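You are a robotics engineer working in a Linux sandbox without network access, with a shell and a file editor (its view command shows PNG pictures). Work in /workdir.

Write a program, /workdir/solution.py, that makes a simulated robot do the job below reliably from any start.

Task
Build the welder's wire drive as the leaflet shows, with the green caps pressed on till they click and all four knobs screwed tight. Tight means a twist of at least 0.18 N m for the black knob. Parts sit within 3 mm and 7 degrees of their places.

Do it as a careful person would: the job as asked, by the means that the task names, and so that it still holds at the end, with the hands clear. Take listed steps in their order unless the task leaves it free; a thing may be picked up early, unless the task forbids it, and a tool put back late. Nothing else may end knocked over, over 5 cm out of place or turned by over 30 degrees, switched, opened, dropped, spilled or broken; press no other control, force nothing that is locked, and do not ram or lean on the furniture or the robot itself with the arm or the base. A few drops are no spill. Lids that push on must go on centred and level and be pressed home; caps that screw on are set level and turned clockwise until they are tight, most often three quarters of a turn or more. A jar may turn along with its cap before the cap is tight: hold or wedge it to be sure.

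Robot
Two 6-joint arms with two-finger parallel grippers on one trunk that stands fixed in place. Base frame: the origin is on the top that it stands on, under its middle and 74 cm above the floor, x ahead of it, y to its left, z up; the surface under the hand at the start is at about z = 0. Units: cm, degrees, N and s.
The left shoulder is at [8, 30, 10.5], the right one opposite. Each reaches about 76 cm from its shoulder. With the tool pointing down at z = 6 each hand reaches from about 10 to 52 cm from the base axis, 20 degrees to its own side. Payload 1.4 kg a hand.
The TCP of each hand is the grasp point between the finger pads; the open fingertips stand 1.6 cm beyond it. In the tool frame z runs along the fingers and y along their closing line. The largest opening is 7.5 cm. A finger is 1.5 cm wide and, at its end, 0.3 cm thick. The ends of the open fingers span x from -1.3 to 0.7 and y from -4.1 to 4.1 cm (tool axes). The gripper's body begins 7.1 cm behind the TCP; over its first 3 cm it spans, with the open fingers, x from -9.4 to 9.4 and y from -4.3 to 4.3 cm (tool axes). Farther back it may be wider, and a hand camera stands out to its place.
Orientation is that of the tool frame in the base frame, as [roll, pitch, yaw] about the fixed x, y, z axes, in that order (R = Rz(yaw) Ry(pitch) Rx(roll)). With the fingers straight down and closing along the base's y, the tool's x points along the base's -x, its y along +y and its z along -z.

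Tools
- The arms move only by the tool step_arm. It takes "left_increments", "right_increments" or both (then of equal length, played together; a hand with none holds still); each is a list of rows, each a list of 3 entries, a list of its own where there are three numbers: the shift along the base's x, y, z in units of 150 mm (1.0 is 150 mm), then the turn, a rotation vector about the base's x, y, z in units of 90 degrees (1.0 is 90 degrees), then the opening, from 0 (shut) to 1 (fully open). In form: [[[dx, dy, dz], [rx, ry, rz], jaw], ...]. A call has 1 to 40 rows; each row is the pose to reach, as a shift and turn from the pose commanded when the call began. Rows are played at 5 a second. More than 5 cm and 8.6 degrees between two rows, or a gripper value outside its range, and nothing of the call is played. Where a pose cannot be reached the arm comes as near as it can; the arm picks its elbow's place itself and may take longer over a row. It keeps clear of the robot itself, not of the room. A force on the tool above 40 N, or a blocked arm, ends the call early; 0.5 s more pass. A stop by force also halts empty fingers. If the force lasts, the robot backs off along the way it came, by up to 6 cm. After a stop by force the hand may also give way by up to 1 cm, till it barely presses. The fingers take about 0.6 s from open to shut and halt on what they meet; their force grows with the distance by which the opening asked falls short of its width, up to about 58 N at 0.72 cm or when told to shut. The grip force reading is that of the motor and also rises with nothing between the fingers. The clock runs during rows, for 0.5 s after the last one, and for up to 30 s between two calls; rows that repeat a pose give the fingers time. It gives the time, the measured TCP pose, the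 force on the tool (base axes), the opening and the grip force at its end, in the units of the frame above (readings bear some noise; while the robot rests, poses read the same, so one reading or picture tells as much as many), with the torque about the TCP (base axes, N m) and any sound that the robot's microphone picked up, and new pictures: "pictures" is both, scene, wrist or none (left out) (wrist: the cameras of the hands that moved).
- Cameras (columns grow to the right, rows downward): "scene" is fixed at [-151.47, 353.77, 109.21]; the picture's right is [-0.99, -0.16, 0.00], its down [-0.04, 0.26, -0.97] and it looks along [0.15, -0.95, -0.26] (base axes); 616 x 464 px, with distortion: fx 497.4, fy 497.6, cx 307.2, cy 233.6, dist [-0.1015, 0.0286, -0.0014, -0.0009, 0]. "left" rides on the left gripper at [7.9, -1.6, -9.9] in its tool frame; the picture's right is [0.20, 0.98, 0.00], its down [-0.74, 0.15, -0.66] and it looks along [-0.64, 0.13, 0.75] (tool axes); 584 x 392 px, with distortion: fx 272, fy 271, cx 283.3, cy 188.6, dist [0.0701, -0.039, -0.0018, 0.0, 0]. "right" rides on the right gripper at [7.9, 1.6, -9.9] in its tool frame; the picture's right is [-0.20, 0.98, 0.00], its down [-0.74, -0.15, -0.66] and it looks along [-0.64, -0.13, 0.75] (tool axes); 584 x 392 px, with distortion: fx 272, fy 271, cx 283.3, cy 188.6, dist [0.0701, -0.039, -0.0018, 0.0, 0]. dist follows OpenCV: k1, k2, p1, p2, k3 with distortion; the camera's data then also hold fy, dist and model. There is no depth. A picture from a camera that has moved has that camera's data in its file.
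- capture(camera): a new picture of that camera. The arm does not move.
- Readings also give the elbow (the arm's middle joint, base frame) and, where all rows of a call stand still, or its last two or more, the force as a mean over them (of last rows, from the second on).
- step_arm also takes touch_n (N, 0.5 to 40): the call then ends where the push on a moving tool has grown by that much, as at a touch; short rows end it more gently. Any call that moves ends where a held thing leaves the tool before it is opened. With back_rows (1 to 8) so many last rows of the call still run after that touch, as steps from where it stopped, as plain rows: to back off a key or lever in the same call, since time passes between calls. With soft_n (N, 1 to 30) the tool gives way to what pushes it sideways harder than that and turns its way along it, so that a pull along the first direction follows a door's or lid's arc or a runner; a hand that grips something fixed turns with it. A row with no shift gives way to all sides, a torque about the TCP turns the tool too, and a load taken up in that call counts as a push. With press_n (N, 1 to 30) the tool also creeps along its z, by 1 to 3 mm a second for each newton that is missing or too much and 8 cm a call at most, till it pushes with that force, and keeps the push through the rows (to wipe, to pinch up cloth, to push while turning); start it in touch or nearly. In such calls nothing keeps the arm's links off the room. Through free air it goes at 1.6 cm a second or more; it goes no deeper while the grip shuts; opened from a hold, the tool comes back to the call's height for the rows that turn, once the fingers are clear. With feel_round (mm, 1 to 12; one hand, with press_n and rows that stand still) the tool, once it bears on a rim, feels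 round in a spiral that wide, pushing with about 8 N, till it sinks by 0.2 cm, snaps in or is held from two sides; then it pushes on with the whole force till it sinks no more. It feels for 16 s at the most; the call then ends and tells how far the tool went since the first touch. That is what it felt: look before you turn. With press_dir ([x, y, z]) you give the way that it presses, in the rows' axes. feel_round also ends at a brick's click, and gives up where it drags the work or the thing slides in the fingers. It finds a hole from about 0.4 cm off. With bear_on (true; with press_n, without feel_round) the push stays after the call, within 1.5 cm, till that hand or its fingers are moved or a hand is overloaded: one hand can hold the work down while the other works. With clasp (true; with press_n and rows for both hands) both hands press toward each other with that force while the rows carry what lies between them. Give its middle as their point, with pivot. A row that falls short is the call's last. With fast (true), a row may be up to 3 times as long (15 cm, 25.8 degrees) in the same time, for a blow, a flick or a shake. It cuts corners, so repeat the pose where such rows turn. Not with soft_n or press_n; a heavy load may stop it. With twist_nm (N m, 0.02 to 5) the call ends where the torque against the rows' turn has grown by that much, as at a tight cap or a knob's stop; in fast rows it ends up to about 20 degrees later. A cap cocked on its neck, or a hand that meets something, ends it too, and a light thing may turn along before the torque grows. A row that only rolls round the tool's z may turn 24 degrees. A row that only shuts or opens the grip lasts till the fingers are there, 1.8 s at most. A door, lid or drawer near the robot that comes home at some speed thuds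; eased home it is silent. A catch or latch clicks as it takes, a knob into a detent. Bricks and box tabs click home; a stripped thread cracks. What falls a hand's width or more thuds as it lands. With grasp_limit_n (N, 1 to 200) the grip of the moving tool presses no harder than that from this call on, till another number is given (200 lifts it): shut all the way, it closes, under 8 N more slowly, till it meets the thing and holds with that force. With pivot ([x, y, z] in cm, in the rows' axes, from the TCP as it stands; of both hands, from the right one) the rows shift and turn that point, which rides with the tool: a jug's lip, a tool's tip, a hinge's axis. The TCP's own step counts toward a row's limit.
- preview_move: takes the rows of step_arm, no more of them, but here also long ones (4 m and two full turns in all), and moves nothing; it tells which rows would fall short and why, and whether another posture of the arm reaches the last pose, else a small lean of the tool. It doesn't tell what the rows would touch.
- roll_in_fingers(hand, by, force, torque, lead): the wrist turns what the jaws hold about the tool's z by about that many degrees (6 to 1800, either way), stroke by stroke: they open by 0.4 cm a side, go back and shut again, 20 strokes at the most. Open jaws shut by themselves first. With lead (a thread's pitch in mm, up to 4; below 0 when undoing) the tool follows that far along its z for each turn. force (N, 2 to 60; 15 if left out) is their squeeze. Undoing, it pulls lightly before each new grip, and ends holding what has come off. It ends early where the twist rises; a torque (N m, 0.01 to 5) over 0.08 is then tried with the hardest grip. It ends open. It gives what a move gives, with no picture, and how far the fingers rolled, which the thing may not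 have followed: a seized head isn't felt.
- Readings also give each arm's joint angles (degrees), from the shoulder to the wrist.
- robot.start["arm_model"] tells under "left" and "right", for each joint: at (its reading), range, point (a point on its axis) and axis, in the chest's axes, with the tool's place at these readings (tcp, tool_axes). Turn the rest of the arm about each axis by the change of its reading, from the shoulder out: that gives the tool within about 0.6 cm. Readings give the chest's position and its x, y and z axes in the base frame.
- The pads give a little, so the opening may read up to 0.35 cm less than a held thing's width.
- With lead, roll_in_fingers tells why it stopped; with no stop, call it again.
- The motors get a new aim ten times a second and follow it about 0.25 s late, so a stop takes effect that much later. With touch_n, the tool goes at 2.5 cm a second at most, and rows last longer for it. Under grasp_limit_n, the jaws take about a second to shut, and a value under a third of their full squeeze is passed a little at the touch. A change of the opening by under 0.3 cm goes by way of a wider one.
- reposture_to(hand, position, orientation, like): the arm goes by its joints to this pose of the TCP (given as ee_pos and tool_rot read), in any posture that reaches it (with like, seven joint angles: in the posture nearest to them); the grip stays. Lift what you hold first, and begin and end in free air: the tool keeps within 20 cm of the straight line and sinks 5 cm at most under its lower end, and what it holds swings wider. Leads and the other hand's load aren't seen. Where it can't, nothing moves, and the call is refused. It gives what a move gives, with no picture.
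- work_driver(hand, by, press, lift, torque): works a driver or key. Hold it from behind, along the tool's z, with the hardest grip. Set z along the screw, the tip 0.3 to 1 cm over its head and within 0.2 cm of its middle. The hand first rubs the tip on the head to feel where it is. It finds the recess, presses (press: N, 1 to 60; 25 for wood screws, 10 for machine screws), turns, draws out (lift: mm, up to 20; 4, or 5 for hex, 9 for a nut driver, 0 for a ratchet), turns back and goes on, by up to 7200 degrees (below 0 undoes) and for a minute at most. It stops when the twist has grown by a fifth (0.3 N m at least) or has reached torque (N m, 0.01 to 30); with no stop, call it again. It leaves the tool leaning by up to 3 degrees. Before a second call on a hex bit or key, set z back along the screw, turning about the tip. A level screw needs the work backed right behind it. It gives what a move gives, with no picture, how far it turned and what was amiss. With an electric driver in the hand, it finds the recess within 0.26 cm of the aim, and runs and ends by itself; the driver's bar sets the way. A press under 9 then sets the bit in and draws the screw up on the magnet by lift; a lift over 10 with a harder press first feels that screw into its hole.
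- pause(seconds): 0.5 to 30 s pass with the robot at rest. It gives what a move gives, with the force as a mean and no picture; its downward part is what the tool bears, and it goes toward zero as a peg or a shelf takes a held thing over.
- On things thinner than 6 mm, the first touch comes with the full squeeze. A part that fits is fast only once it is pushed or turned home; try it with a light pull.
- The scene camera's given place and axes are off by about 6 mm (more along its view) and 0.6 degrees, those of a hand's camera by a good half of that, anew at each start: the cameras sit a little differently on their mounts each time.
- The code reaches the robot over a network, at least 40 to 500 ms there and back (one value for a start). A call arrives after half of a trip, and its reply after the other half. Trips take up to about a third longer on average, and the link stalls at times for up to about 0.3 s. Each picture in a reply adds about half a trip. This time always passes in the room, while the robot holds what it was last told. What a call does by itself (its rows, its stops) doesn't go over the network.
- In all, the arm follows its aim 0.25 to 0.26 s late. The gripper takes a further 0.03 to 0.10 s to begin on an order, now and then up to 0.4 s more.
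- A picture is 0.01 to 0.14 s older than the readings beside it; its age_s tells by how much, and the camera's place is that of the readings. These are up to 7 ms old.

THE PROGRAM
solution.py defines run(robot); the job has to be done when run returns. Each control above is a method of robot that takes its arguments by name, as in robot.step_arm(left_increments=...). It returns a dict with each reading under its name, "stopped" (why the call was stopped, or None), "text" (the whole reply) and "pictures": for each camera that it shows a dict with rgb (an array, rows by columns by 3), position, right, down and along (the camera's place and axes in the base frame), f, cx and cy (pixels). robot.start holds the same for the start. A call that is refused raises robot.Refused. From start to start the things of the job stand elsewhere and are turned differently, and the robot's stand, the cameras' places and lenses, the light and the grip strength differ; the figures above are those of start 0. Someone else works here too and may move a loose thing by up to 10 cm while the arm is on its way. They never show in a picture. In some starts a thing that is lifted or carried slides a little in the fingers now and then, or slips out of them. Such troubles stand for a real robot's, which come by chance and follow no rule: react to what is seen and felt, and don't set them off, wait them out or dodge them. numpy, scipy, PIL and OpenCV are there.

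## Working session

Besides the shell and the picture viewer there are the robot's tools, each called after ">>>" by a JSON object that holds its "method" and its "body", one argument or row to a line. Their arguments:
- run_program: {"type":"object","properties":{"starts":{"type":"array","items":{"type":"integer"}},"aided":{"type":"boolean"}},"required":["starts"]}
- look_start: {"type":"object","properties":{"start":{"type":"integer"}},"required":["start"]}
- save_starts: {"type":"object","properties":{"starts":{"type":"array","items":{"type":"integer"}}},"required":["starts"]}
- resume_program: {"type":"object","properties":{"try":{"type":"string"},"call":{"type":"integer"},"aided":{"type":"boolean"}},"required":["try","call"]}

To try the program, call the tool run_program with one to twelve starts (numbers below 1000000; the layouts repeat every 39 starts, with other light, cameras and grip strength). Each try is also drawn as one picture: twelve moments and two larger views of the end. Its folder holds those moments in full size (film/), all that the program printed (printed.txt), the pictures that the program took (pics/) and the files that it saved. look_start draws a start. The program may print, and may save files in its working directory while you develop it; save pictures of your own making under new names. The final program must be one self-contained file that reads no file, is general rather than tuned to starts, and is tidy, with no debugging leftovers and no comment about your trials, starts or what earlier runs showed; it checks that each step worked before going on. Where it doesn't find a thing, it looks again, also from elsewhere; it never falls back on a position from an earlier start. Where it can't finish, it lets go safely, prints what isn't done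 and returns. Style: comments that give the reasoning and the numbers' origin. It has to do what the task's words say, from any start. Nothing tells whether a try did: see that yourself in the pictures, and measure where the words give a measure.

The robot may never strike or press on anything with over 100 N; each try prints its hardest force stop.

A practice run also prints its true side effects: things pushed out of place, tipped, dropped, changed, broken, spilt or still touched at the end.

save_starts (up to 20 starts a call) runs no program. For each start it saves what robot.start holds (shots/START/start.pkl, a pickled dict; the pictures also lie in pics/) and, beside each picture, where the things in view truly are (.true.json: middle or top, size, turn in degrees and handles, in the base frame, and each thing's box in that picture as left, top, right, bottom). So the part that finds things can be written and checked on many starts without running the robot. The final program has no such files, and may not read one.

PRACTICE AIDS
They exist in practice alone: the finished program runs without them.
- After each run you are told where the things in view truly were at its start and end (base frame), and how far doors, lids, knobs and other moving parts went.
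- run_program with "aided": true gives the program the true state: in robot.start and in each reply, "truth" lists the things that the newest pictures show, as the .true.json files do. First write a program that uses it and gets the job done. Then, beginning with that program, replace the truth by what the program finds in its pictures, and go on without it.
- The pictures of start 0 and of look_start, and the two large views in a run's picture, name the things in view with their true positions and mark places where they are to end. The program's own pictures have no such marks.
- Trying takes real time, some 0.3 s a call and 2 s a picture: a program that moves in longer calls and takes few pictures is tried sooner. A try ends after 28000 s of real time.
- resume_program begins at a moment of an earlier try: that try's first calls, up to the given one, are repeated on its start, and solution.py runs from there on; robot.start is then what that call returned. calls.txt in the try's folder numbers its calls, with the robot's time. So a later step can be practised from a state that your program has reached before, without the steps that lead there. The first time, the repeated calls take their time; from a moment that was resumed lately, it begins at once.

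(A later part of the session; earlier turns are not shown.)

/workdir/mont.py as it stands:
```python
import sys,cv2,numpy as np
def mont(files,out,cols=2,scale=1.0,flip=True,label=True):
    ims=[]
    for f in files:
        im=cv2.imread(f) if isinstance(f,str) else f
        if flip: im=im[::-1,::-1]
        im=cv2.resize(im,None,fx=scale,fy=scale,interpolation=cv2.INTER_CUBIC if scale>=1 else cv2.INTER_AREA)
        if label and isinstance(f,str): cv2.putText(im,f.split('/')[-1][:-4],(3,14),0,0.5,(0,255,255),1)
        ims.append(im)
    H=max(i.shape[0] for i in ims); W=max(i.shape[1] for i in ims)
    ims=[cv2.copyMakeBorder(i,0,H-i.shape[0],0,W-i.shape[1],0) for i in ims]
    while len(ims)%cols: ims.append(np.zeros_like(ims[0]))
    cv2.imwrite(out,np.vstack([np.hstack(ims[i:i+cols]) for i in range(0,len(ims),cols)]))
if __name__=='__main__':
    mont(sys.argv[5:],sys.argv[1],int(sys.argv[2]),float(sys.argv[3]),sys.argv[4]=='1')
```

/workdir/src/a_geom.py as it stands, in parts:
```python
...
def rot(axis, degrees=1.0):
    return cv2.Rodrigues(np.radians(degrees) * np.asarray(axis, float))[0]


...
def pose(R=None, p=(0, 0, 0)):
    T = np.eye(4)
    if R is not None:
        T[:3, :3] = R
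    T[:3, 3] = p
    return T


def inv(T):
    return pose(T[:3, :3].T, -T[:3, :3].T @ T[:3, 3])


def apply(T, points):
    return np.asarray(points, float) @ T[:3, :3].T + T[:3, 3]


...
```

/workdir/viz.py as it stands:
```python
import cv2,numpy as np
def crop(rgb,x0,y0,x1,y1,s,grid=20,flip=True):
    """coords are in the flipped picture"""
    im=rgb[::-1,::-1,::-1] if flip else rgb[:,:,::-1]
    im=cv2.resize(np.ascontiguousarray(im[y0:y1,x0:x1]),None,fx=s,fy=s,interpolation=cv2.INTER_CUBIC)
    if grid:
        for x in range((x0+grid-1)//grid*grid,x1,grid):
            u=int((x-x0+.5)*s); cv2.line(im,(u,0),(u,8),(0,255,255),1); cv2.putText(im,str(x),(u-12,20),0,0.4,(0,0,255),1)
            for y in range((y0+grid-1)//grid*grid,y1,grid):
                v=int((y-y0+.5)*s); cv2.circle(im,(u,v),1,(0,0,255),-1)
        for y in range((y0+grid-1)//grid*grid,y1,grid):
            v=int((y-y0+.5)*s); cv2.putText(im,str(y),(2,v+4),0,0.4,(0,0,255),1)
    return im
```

View /tmp/a.png

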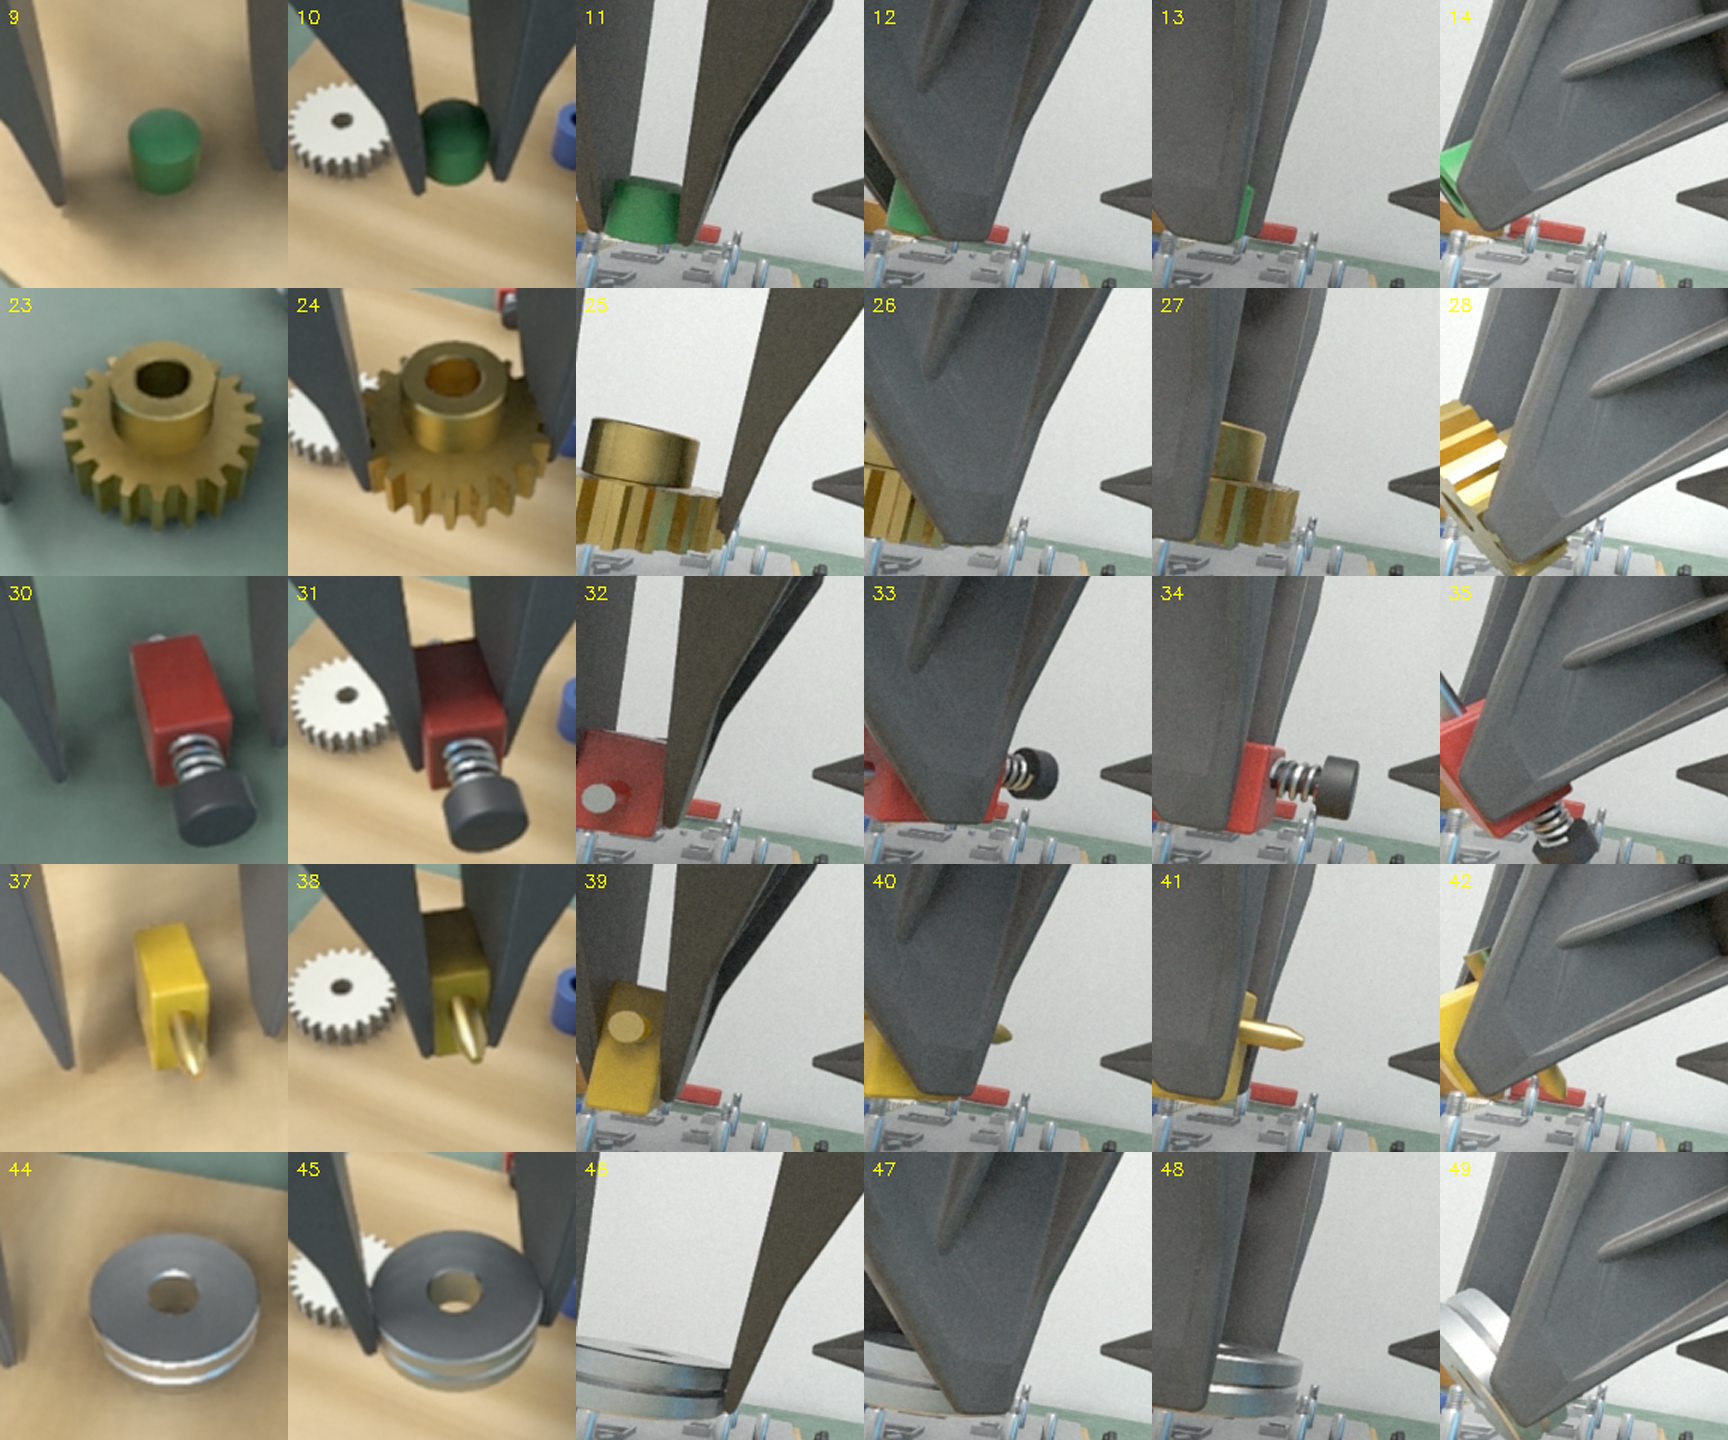

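View /tmp/b.png

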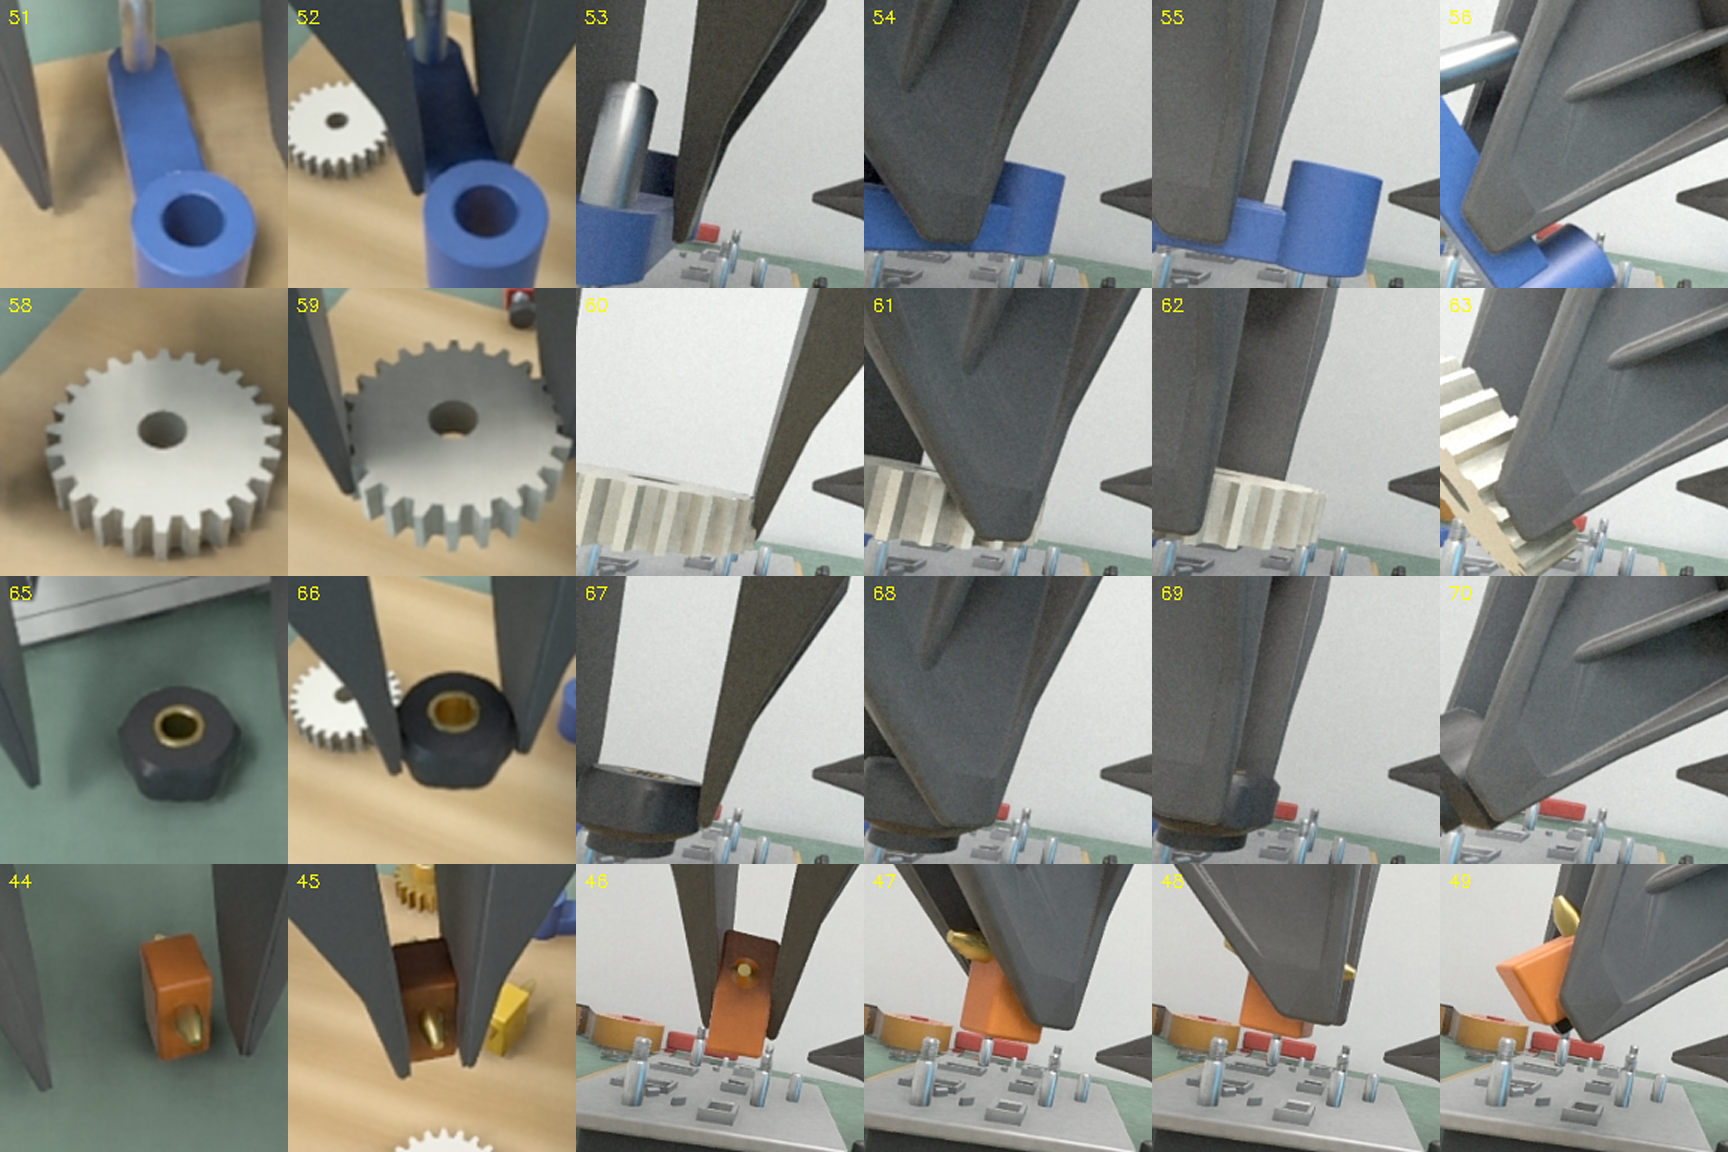

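```bash
cd /workdir; cat > t2.py <<'E'
exec(open('src/a_geom.py').read())
import pickle
from scipy.optimize import least_squares
np.set_printoptions(precision=2,suppress=True,linewidth=200)
L,S,st=pickle.load(open('runs/005_start2/log.pkl','rb'))
P0=dict(hx=8,tx=5,ty=3.5,ta=1.6,tb=1.1,th=.4,gx=-.5,gy=8,ga=.9,gb=1.3,gh=.7,mb=.95,px=5,py=8.5,ph=3.8,dx=-2.5,dy=3.5,dh=3.8,nx=-4.5,nh=2.)
def pts(p):
    g=dict(zip(P0,p)); o={}
    for sx in (1,-1):
        for sy in (1,-1):
            k='+-'[sx<0]+'+-'[sy<0]
            o['P'+k]=[sx*g['hx'],sy*10.42,-0.05]
            o['M'+k]=[g['gx']+sx*g['ga'],sy*g['mb'],g['gh']]
            for n,s in (('L',1),('R',-1)):
                o[n+'T'+k]=[g['tx']+sx*g['ta'],s*g['ty']+sy*g['tb'],g['th']]
                o[n+'Y'+k]=[g['gx']+sx*g['ga'],s*g['gy']+sy*g['gb'],g['gh']]
                o[n+'Pt']=[g['px'],s*g['py'],g['ph']];o[n+'Pb']=[g['px'],s*g['py'],0]
                o[n+'Dt']=[g['dx'],s*g['dy'],g['dh']];o[n+'Db']=[g['dx'],s*g['dy'],0]
    o['Nt']=[g['nx'],0,g['nh']];o['Nb']=[g['nx'],0,0]
    return o
obs={3:((110,170),{'P++':(212,190),'P+-':(1408,85),'LT++':(535,220),'LT+-':(676,207),'LT--':(677,388),'LT-+':(517,400),'RT++':(970,178),'RT+-':(1112,166),'RT--':(1156,342),'RT-+':(1002,353),'LY++':(132,625),'LY+-':(349,600),'LY--':(325,757),'LY-+':(94,781),'RY++':(1348,499),'RY+-':(1553,483),'RY--':(1613,621),'RY-+':(1393,643),'M++':(776,553),'M+-':(936,538),'M--':(951,683),'M-+':(781,699),'LPt':(188,265),'RPt':(1437,153),'LDt':(505,772),'RDt':(1220,700),'LPb':(295,378),'RPb':(1362,280),'LDb':(578,828),'RDb':(1165,770)}),
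15:((150,90),{'P++':(778,1325),'P-+':(1470,610),'P--':(672,70),'LT++':(583,848),'LT+-':(485,732),'LT--':(652,622),'LT-+':(750,720),'LY++':(1130,835),'LY+-':(975,705),'LY--':(1057,638),'LY-+':(1202,765),'M++':(727,478),'M+-':(648,408),'M--':(728,368),'M-+':(805,430),'RT++':(322,527),'RT--':(408,366),'RT-+':(485,437),'RY++':(475,250),'RY+-':(403,183),'RY--':(475,157),'RY-+':(547,215),'LPt':(930,835),'LPb':(882,950),'RDt':(688,152),'RDb':(680,298),'RPt':(232,143),'RPb':(275,302),'Nt':(908,253),'Nb':(897,340)})}
B=pose(None,[31.75,-35,6.0])
def res(x):
    o=pts(x[:len(P0)]); r=[]
    for j,(i,(off,ob)) in enumerate(obs.items()):
        c=S[i]['pic']; d=x[len(P0)+6*j:][:6]
        C=pose(rot(d[:3])@np.array([c['right'],c['down'],c['along']]).T,c['position']+d[3:])
        P=apply(inv(C)@B,[o[k] for k in ob]); K=np.array([[c['f'],0,c['cx']],[0,c['fy'],c['cy']],[0,0,1]])
        uv=cv2.projectPoints(P,np.zeros(3),np.zeros(3),K,c['dist'])[0][:,0]
        m=[583,391]-(np.array(list(ob.values()))/4.5-.5+off)
        r+=list((uv-m).ravel())+list(d*0.05)
    return np.array(r)
f=least_squares(res,np.r_[list(P0.values()),np.zeros(12)],loss='soft_l1')
print({k:round(float(v),2) for k,v in zip(P0,f.x)},f.x[len(P0):].reshape(2,6),np.std(f.fun))
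from viz import crop
from mont import mont
mont([crop((255*(S[i]['pic']['rgb']/255.)**.6).astype(np.uint8),20,0,520,270,3.4) for i in (16,19)],'/tmp/a.png',1,1,flip=False)
E
python3 t2.py
```

```text
{'hx': 7.86, 'tx': 4.75, 'ty': 3.62, 'ta': 1.61, 'tb': 1.17, 'th': 0.33, 'gx': -0.51, 'gy': 8.06, 'ga': 0.91, 'gb': 1.37, 'gh': 0.58, 'mb': 1.07, 'px': 4.02, 'py': 8.3, 'ph': 3.48, 'dx': -2.46, 'dy': 3.63, 'dh': 3.43, 'nx': -4.99, 'nh': 2.18} [[ 2.15 -0.28 -3.3  -0.14 -0.22 -0.46]
 [ 2.1   1.1  -3.13  0.63 -0.58 -0.17]] 0.4298223494319795
```

View /tmp/a.png

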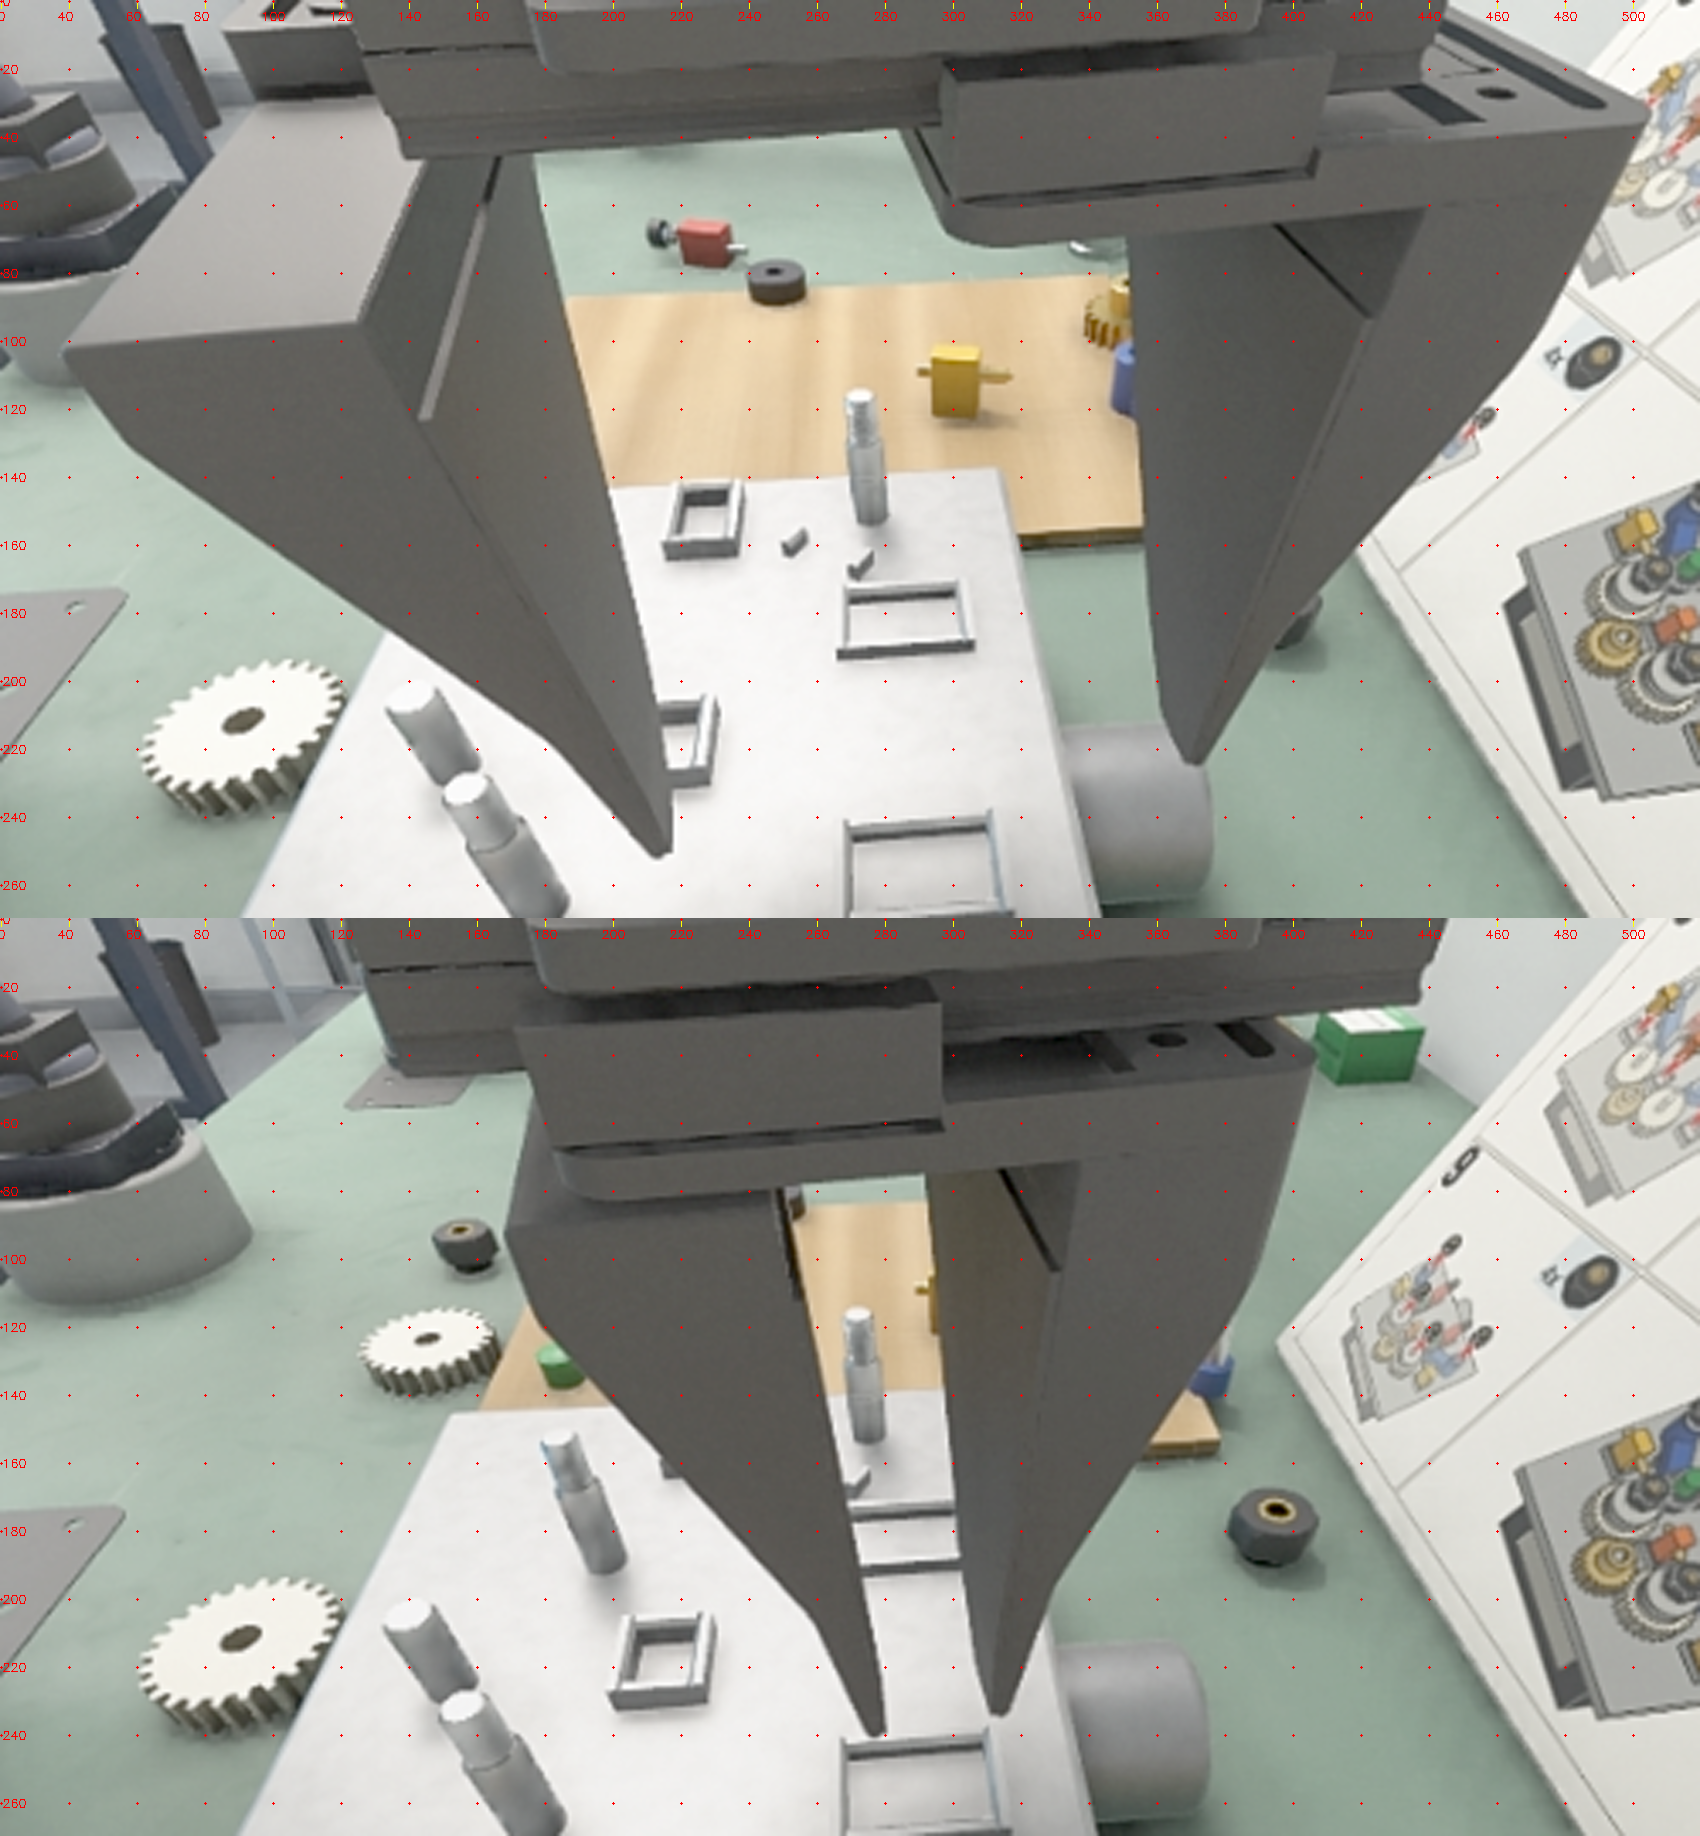

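```bash
cd /workdir; ls; ls runs; cat src/a_geom.py; cat src/x_basic.py; cat mont.py viz.py
```

```text
base0.py
lst.py
lst2.py
mont.py
pics
runs
shots
solution.py
src
start0
t1.py
t2.py
t_kin.py
t_log.py
viz.py
002_start1
004_start2
005_start12
005_start2
006_start18
006_start2
007_start12
007_start2
import itertools

import cv2
import numpy as np
from scipy import ndimage
from scipy.spatial.transform import Rotation

# ----------------------------------------------------------------------------
# Rigid motions. Lengths are in cm, angles in degrees, poses are 4 x 4 arrays.
# ----------------------------------------------------------------------------
X, Y, Z = np.eye(3)
DOWN = np.diag([-1.0, 1.0, -1.0])  # fingers down, the camera on the robot's side


def unit(v):
    v = np.asarray(v, float)
    return v / np.maximum(np.linalg.norm(v, axis=-1, keepdims=True), 1e-12)


def norm(v):
    return float(np.linalg.norm(v))


def rot(axis, degrees=1.0):
    return cv2.Rodrigues(np.radians(degrees) * np.asarray(axis, float))[0]


def rotvec(R):
    return Rotation.from_matrix(R[:3, :3]).as_rotvec(degrees=True)


def pose(R=None, p=(0, 0, 0)):
    T = np.eye(4)
    if R is not None:
        T[:3, :3] = R
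    T[:3, 3] = p
    return T


def inv(T):
    return pose(T[:3, :3].T, -T[:3, :3].T @ T[:3, 3])


def apply(T, points):
    return np.asarray(points, float) @ T[:3, :3].T + T[:3, 3]


def shifted(T, d):
    return pose(T[:3, :3], T[:3, 3] + d)


def turned(T, R, about):
    """T after the rotation R about the point `about`, both in T's parent frame."""
    return pose(R @ T[:3, :3], about + R @ (T[:3, 3] - about))


def angle(a, b):
    return float(np.degrees(np.arccos(np.clip(unit(a) @ unit(b), -1, 1))))


def swing(a, b):
    """The least rotation that takes direction a to direction b."""
    axis = np.cross(a, b)
    if norm(axis) < 1e-9:
        axis = np.cross(a, X if abs(unit(a)[0]) < 0.9 else Y)
    return rot(unit(axis), angle(a, b))


def gap(A, B):
    """Distance and angle between two poses."""
    return norm(A[:3, 3] - B[:3, 3]), norm(rotvec(A[:3, :3] @ B[:3, :3].T))


def blend(A, B, s):
    turn = rotvec(B[:3, :3] @ A[:3, :3].T)
    return pose(rot(turn, s) @ A[:3, :3], A[:3, 3] + s * (B[:3, 3] - A[:3, 3]))


def heading(v):
    return float(np.degrees(np.arctan2(v[1], v[0])))


def wrap(a, period=360.0):
    return (a + period / 2) % period - period / 2


class Kinematics:
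    """One arm: a turntable, three parallel pitch joints, a side swing and a roll."""

    USED = [0, 1, 3, 4, 5, 6]  # the third of the seven listed joints is a dummy

    def __init__(self, model, chest):
        self.at = np.array(model["at"])[self.USED]
        self.range = np.array(model["range"])[self.USED]
        self.points = apply(chest, np.array(model["point"])[self.USED])
        self.axes = unit(np.array(model["axis"])[self.USED] @ chest[:3, :3].T)
        axes = Rotation.from_matrix(np.array(model["tool_axes"]).T).as_matrix()
        self.tool = chest @ pose(axes, model["tcp"])
        self.base = self.points[0] * [1, 1, 0]
        self.azimuth = heading(np.cross(self.axes[1], Z))
        # The swing and roll axes cross in the wrist point. The fingers stand beside the roll axis.
        wrist = self.points[5] + self.axes[5] * ((self.points[4] - self.points[5]) @ self.axes[5])
        self.wrist = apply(inv(self.tool), wrist)
        out = rot(Z, self.azimuth) @ X
        # The links as complex numbers in the arm's upright plane.
        flat = [complex((p - self.base) @ out, p[2]) for p in (*self.points[1:4], wrist)]
        self.shoulder, self.links = flat[0], np.diff(flat)
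        self.slope = np.angle(complex(self.tool[:3, 2] @ out, self.tool[2, 2]))
        self.side = np.degrees(np.arcsin(self.tool[:3, 2] @ self.axes[1]))

    def frames(self, q):
        """The motion of each link from the model's posture to the joint angles q."""
        T, result = np.eye(4), []
        for point, axis, change in zip(self.points, self.axes, q - self.at):
            R = rot(axis, change)
            T = T @ pose(R, point - R @ point)
            result.append(T)
        return result

    def forward(self, q):
        return self.frames(q)[-1] @ self.tool

    def inverse(self, T):
        """Joint angles for the tool pose T (limits unchecked), or None if it is too far."""
        z = T[:3, 2]
        wrist = apply(T, self.wrist) - self.base
        reach = np.hypot(wrist[0], wrist[1])
        c, s = wrist[:2] / max(reach, 1e-9)
        pitch = np.angle(complex(z[0] * c + z[1] * s, z[2])) - self.slope
        upper, fore, last = self.links
        aim = complex(reach, wrist[2]) - last * np.exp(1j * pitch) - self.shoulder
        bend = (abs(upper) ** 2 + abs(aim) ** 2 - abs(fore) ** 2) / (2 * abs(upper) * abs(aim))
        if abs(bend) > 0.995:
            return None
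        elbow = abs(upper) * np.exp(1j * (np.angle(aim) + np.arccos(bend)))
        lifts = np.degrees([0, np.angle(elbow / upper), np.angle((aim - elbow) / fore), pitch])
        q = self.at.copy()
        q[0] += wrap(heading(wrist) - self.azimuth) * self.axes[0, 2]
        q[1:4] -= wrap(np.diff(lifts))
        side = np.degrees(np.arcsin(np.clip(z[1] * c - z[0] * s, -1, 1)))
        q[4] += (side - self.side) * np.sign(np.cross(self.axes[4], self.tool[:3, 2]) @ self.axes[1])
        rest = self.forward(q)[:3, :3].T @ T[:3, 0]
        q[5] += heading(rest) * np.sign(self.axes[5] @ self.tool[:3, 2])
        return q

    def margin(self, q):
        """Degrees left to the nearest joint limit; far below 0 for no solution."""
        if q is None:
            return -90.0
        return float(np.minimum(q - self.range[:, 0], self.range[:, 1] - q).min())
import pickle, time
class Bot:
    def __init__(s,robot):
        s.r=robot; s.last=d=robot.start; s.jaw={'left':1.,'right':1.}; s.log=[]; s.shots=[]
        chest=pose(np.array(d['chest axes']).T,d['chest position'])
        s.k={h:Kinematics(d['arm_model'][h],chest) for h in ('left','right')}
        s.cmd={h:s.pose(h) for h in s.k}
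    def pose(s,h):
        return pose(Rotation.from_euler('xyz',s.last[h+'_tool_rot'],degrees=True).as_matrix(),s.last[h+'_ee_pos'])
    def q(s,h): return np.array(s.last[h+'_joint angles'])[Kinematics.USED]
    def rec(s,h,tag):
        s.log.append(dict(h=h,tag=tag,cmd=s.cmd[h].copy(),qc=s.k[h].inverse(s.cmd[h]),T=s.pose(h),q=s.q(h),F=np.array(s.last[h+'_wrist_force']),M=np.array(s.last[h+'_torque']),text=s.last['text'],stopped=s.last['stopped'],t=s.last['time'],w=s.last[h+'_width'],real=time.time()))
    def repost(s,h,T,tag='rep'):
        s.last=s.r.reposture_to(hand=h,position=list(T[:3,3]),orientation=list(Rotation.from_matrix(T[:3,:3]).as_euler('xyz',degrees=True)))
        s.cmd[h]=T; s.rec(h,tag)
    def rows(s,h,Ts,jaw=None,tag='',**kw):
        if jaw is not None: s.jaw[h]=jaw
        for i in range(0,len(Ts),40):
            C=s.cmd[h]
            rows=[[list((T[:3,3]-C[:3,3])/15),list(rotvec(T[:3,:3]@C[:3,:3].T)/90),s.jaw[h]] for T in Ts[i:i+40]]
            s.last=s.r.step_arm(**{h+'_increments':rows},**kw)
            s.cmd[h]=Ts[i:i+40][-1]; s.rec(h,tag)
            if s.last['stopped'] or 'reach' in s.last['text']: print(tag,s.last['stopped'],[l for l in s.last['text'].split('\n') if 'reach' in l]); s.cmd[h]=s.pose(h); return
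    def line(s,h,T,step=3,**kw):
        d,a=gap(T,s.cmd[h]); n=int(max(d/step,a/8))+1
        s.rows(h,[blend(s.cmd[h],T,k/n) for k in range(1,n+1)],**kw)
    def joint(s,h,T,**kw):
        k=s.k[h]; q0=k.inverse(s.cmd[h]); q1=k.inverse(T)
        if k.margin(q1)<0.5: print('unreachable',T[:3,3],q1); return False
        P=[k.forward(q0+(q1-q0)*u) for u in np.linspace(0,1,21)]
        n=int(20*max(max(gap(a,b)[0]/4,gap(a,b)[1]/7.5) for a,b in zip(P,P[1:])))+1
        s.rows(h,[k.forward(q0+(q1-q0)*i/n) for i in range(1,n+1)]+[T],**kw); return True
    def shot(s,h,tag=''):
        t=time.time()
        o=s.r.capture(camera=h); s.shots.append(dict(h=h,tag=tag,T=s.pose(h),q=s.q(h),w=s.last[h+'_width'],pic=o['pictures'][h],truth=o.get('truth'),dt=time.time()-t))
    def save(s): pickle.dump((s.log,s.shots,{k:v for k,v in s.r.start.items() if k!='pictures'}),open('log.pkl','wb'))
import sys,cv2,numpy as np
def mont(files,out,cols=2,scale=1.0,flip=True,label=True):
    ims=[]
    for f in files:
        im=cv2.imread(f) if isinstance(f,str) else f
        if flip: im=im[::-1,::-1]
        im=cv2.resize(im,None,fx=scale,fy=scale,interpolation=cv2.INTER_CUBIC if scale>=1 else cv2.INTER_AREA)
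        if label and isinstance(f,str): cv2.putText(im,f.split('/')[-1][:-4],(3,14),0,0.5,(0,255,255),1)
        ims.append(im)
    H=max(i.shape[0] for i in ims); W=max(i.shape[1] for i in ims)
    ims=[cv2.copyMakeBorder(i,0,H-i.shape[0],0,W-i.shape[1],0) for i in ims]
    while len(ims)%cols: ims.append(np.zeros_like(ims[0]))
    cv2.imwrite(out,np.vstack([np.hstack(ims[i:i+cols]) for i in range(0,len(ims),cols)]))
if __name__=='__main__':
    mont(sys.argv[5:],sys.argv[1],int(sys.argv[2]),float(sys.argv[3]),sys.argv[4]=='1')
import cv2,numpy as np
def crop(rgb,x0,y0,x1,y1,s,grid=20,flip=True):
    """coords are in the flipped picture"""
    im=rgb[::-1,::-1,::-1] if flip else rgb[:,:,::-1]
    im=cv2.resize(np.ascontiguousarray(im[y0:y1,x0:x1]),None,fx=s,fy=s,interpolation=cv2.INTER_CUBIC)
    if grid:
        for x in range((x0+grid-1)//grid*grid,x1,grid):
            u=int((x-x0+.5)*s); cv2.line(im,(u,0),(u,8),(0,255,255),1); cv2.putText(im,str(x),(u-12,20),0,0.4,(0,0,255),1)
            for y in range((y0+grid-1)//grid*grid,y1,grid):
                v=int((y-y0+.5)*s); cv2.circle(im,(u,v),1,(0,0,255),-1)
        for y in range((y0+grid-1)//grid*grid,y1,grid):
            v=int((y-y0+.5)*s); cv2.putText(im,str(y),(2,v+4),0,0.4,(0,0,255),1)
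    return im
```

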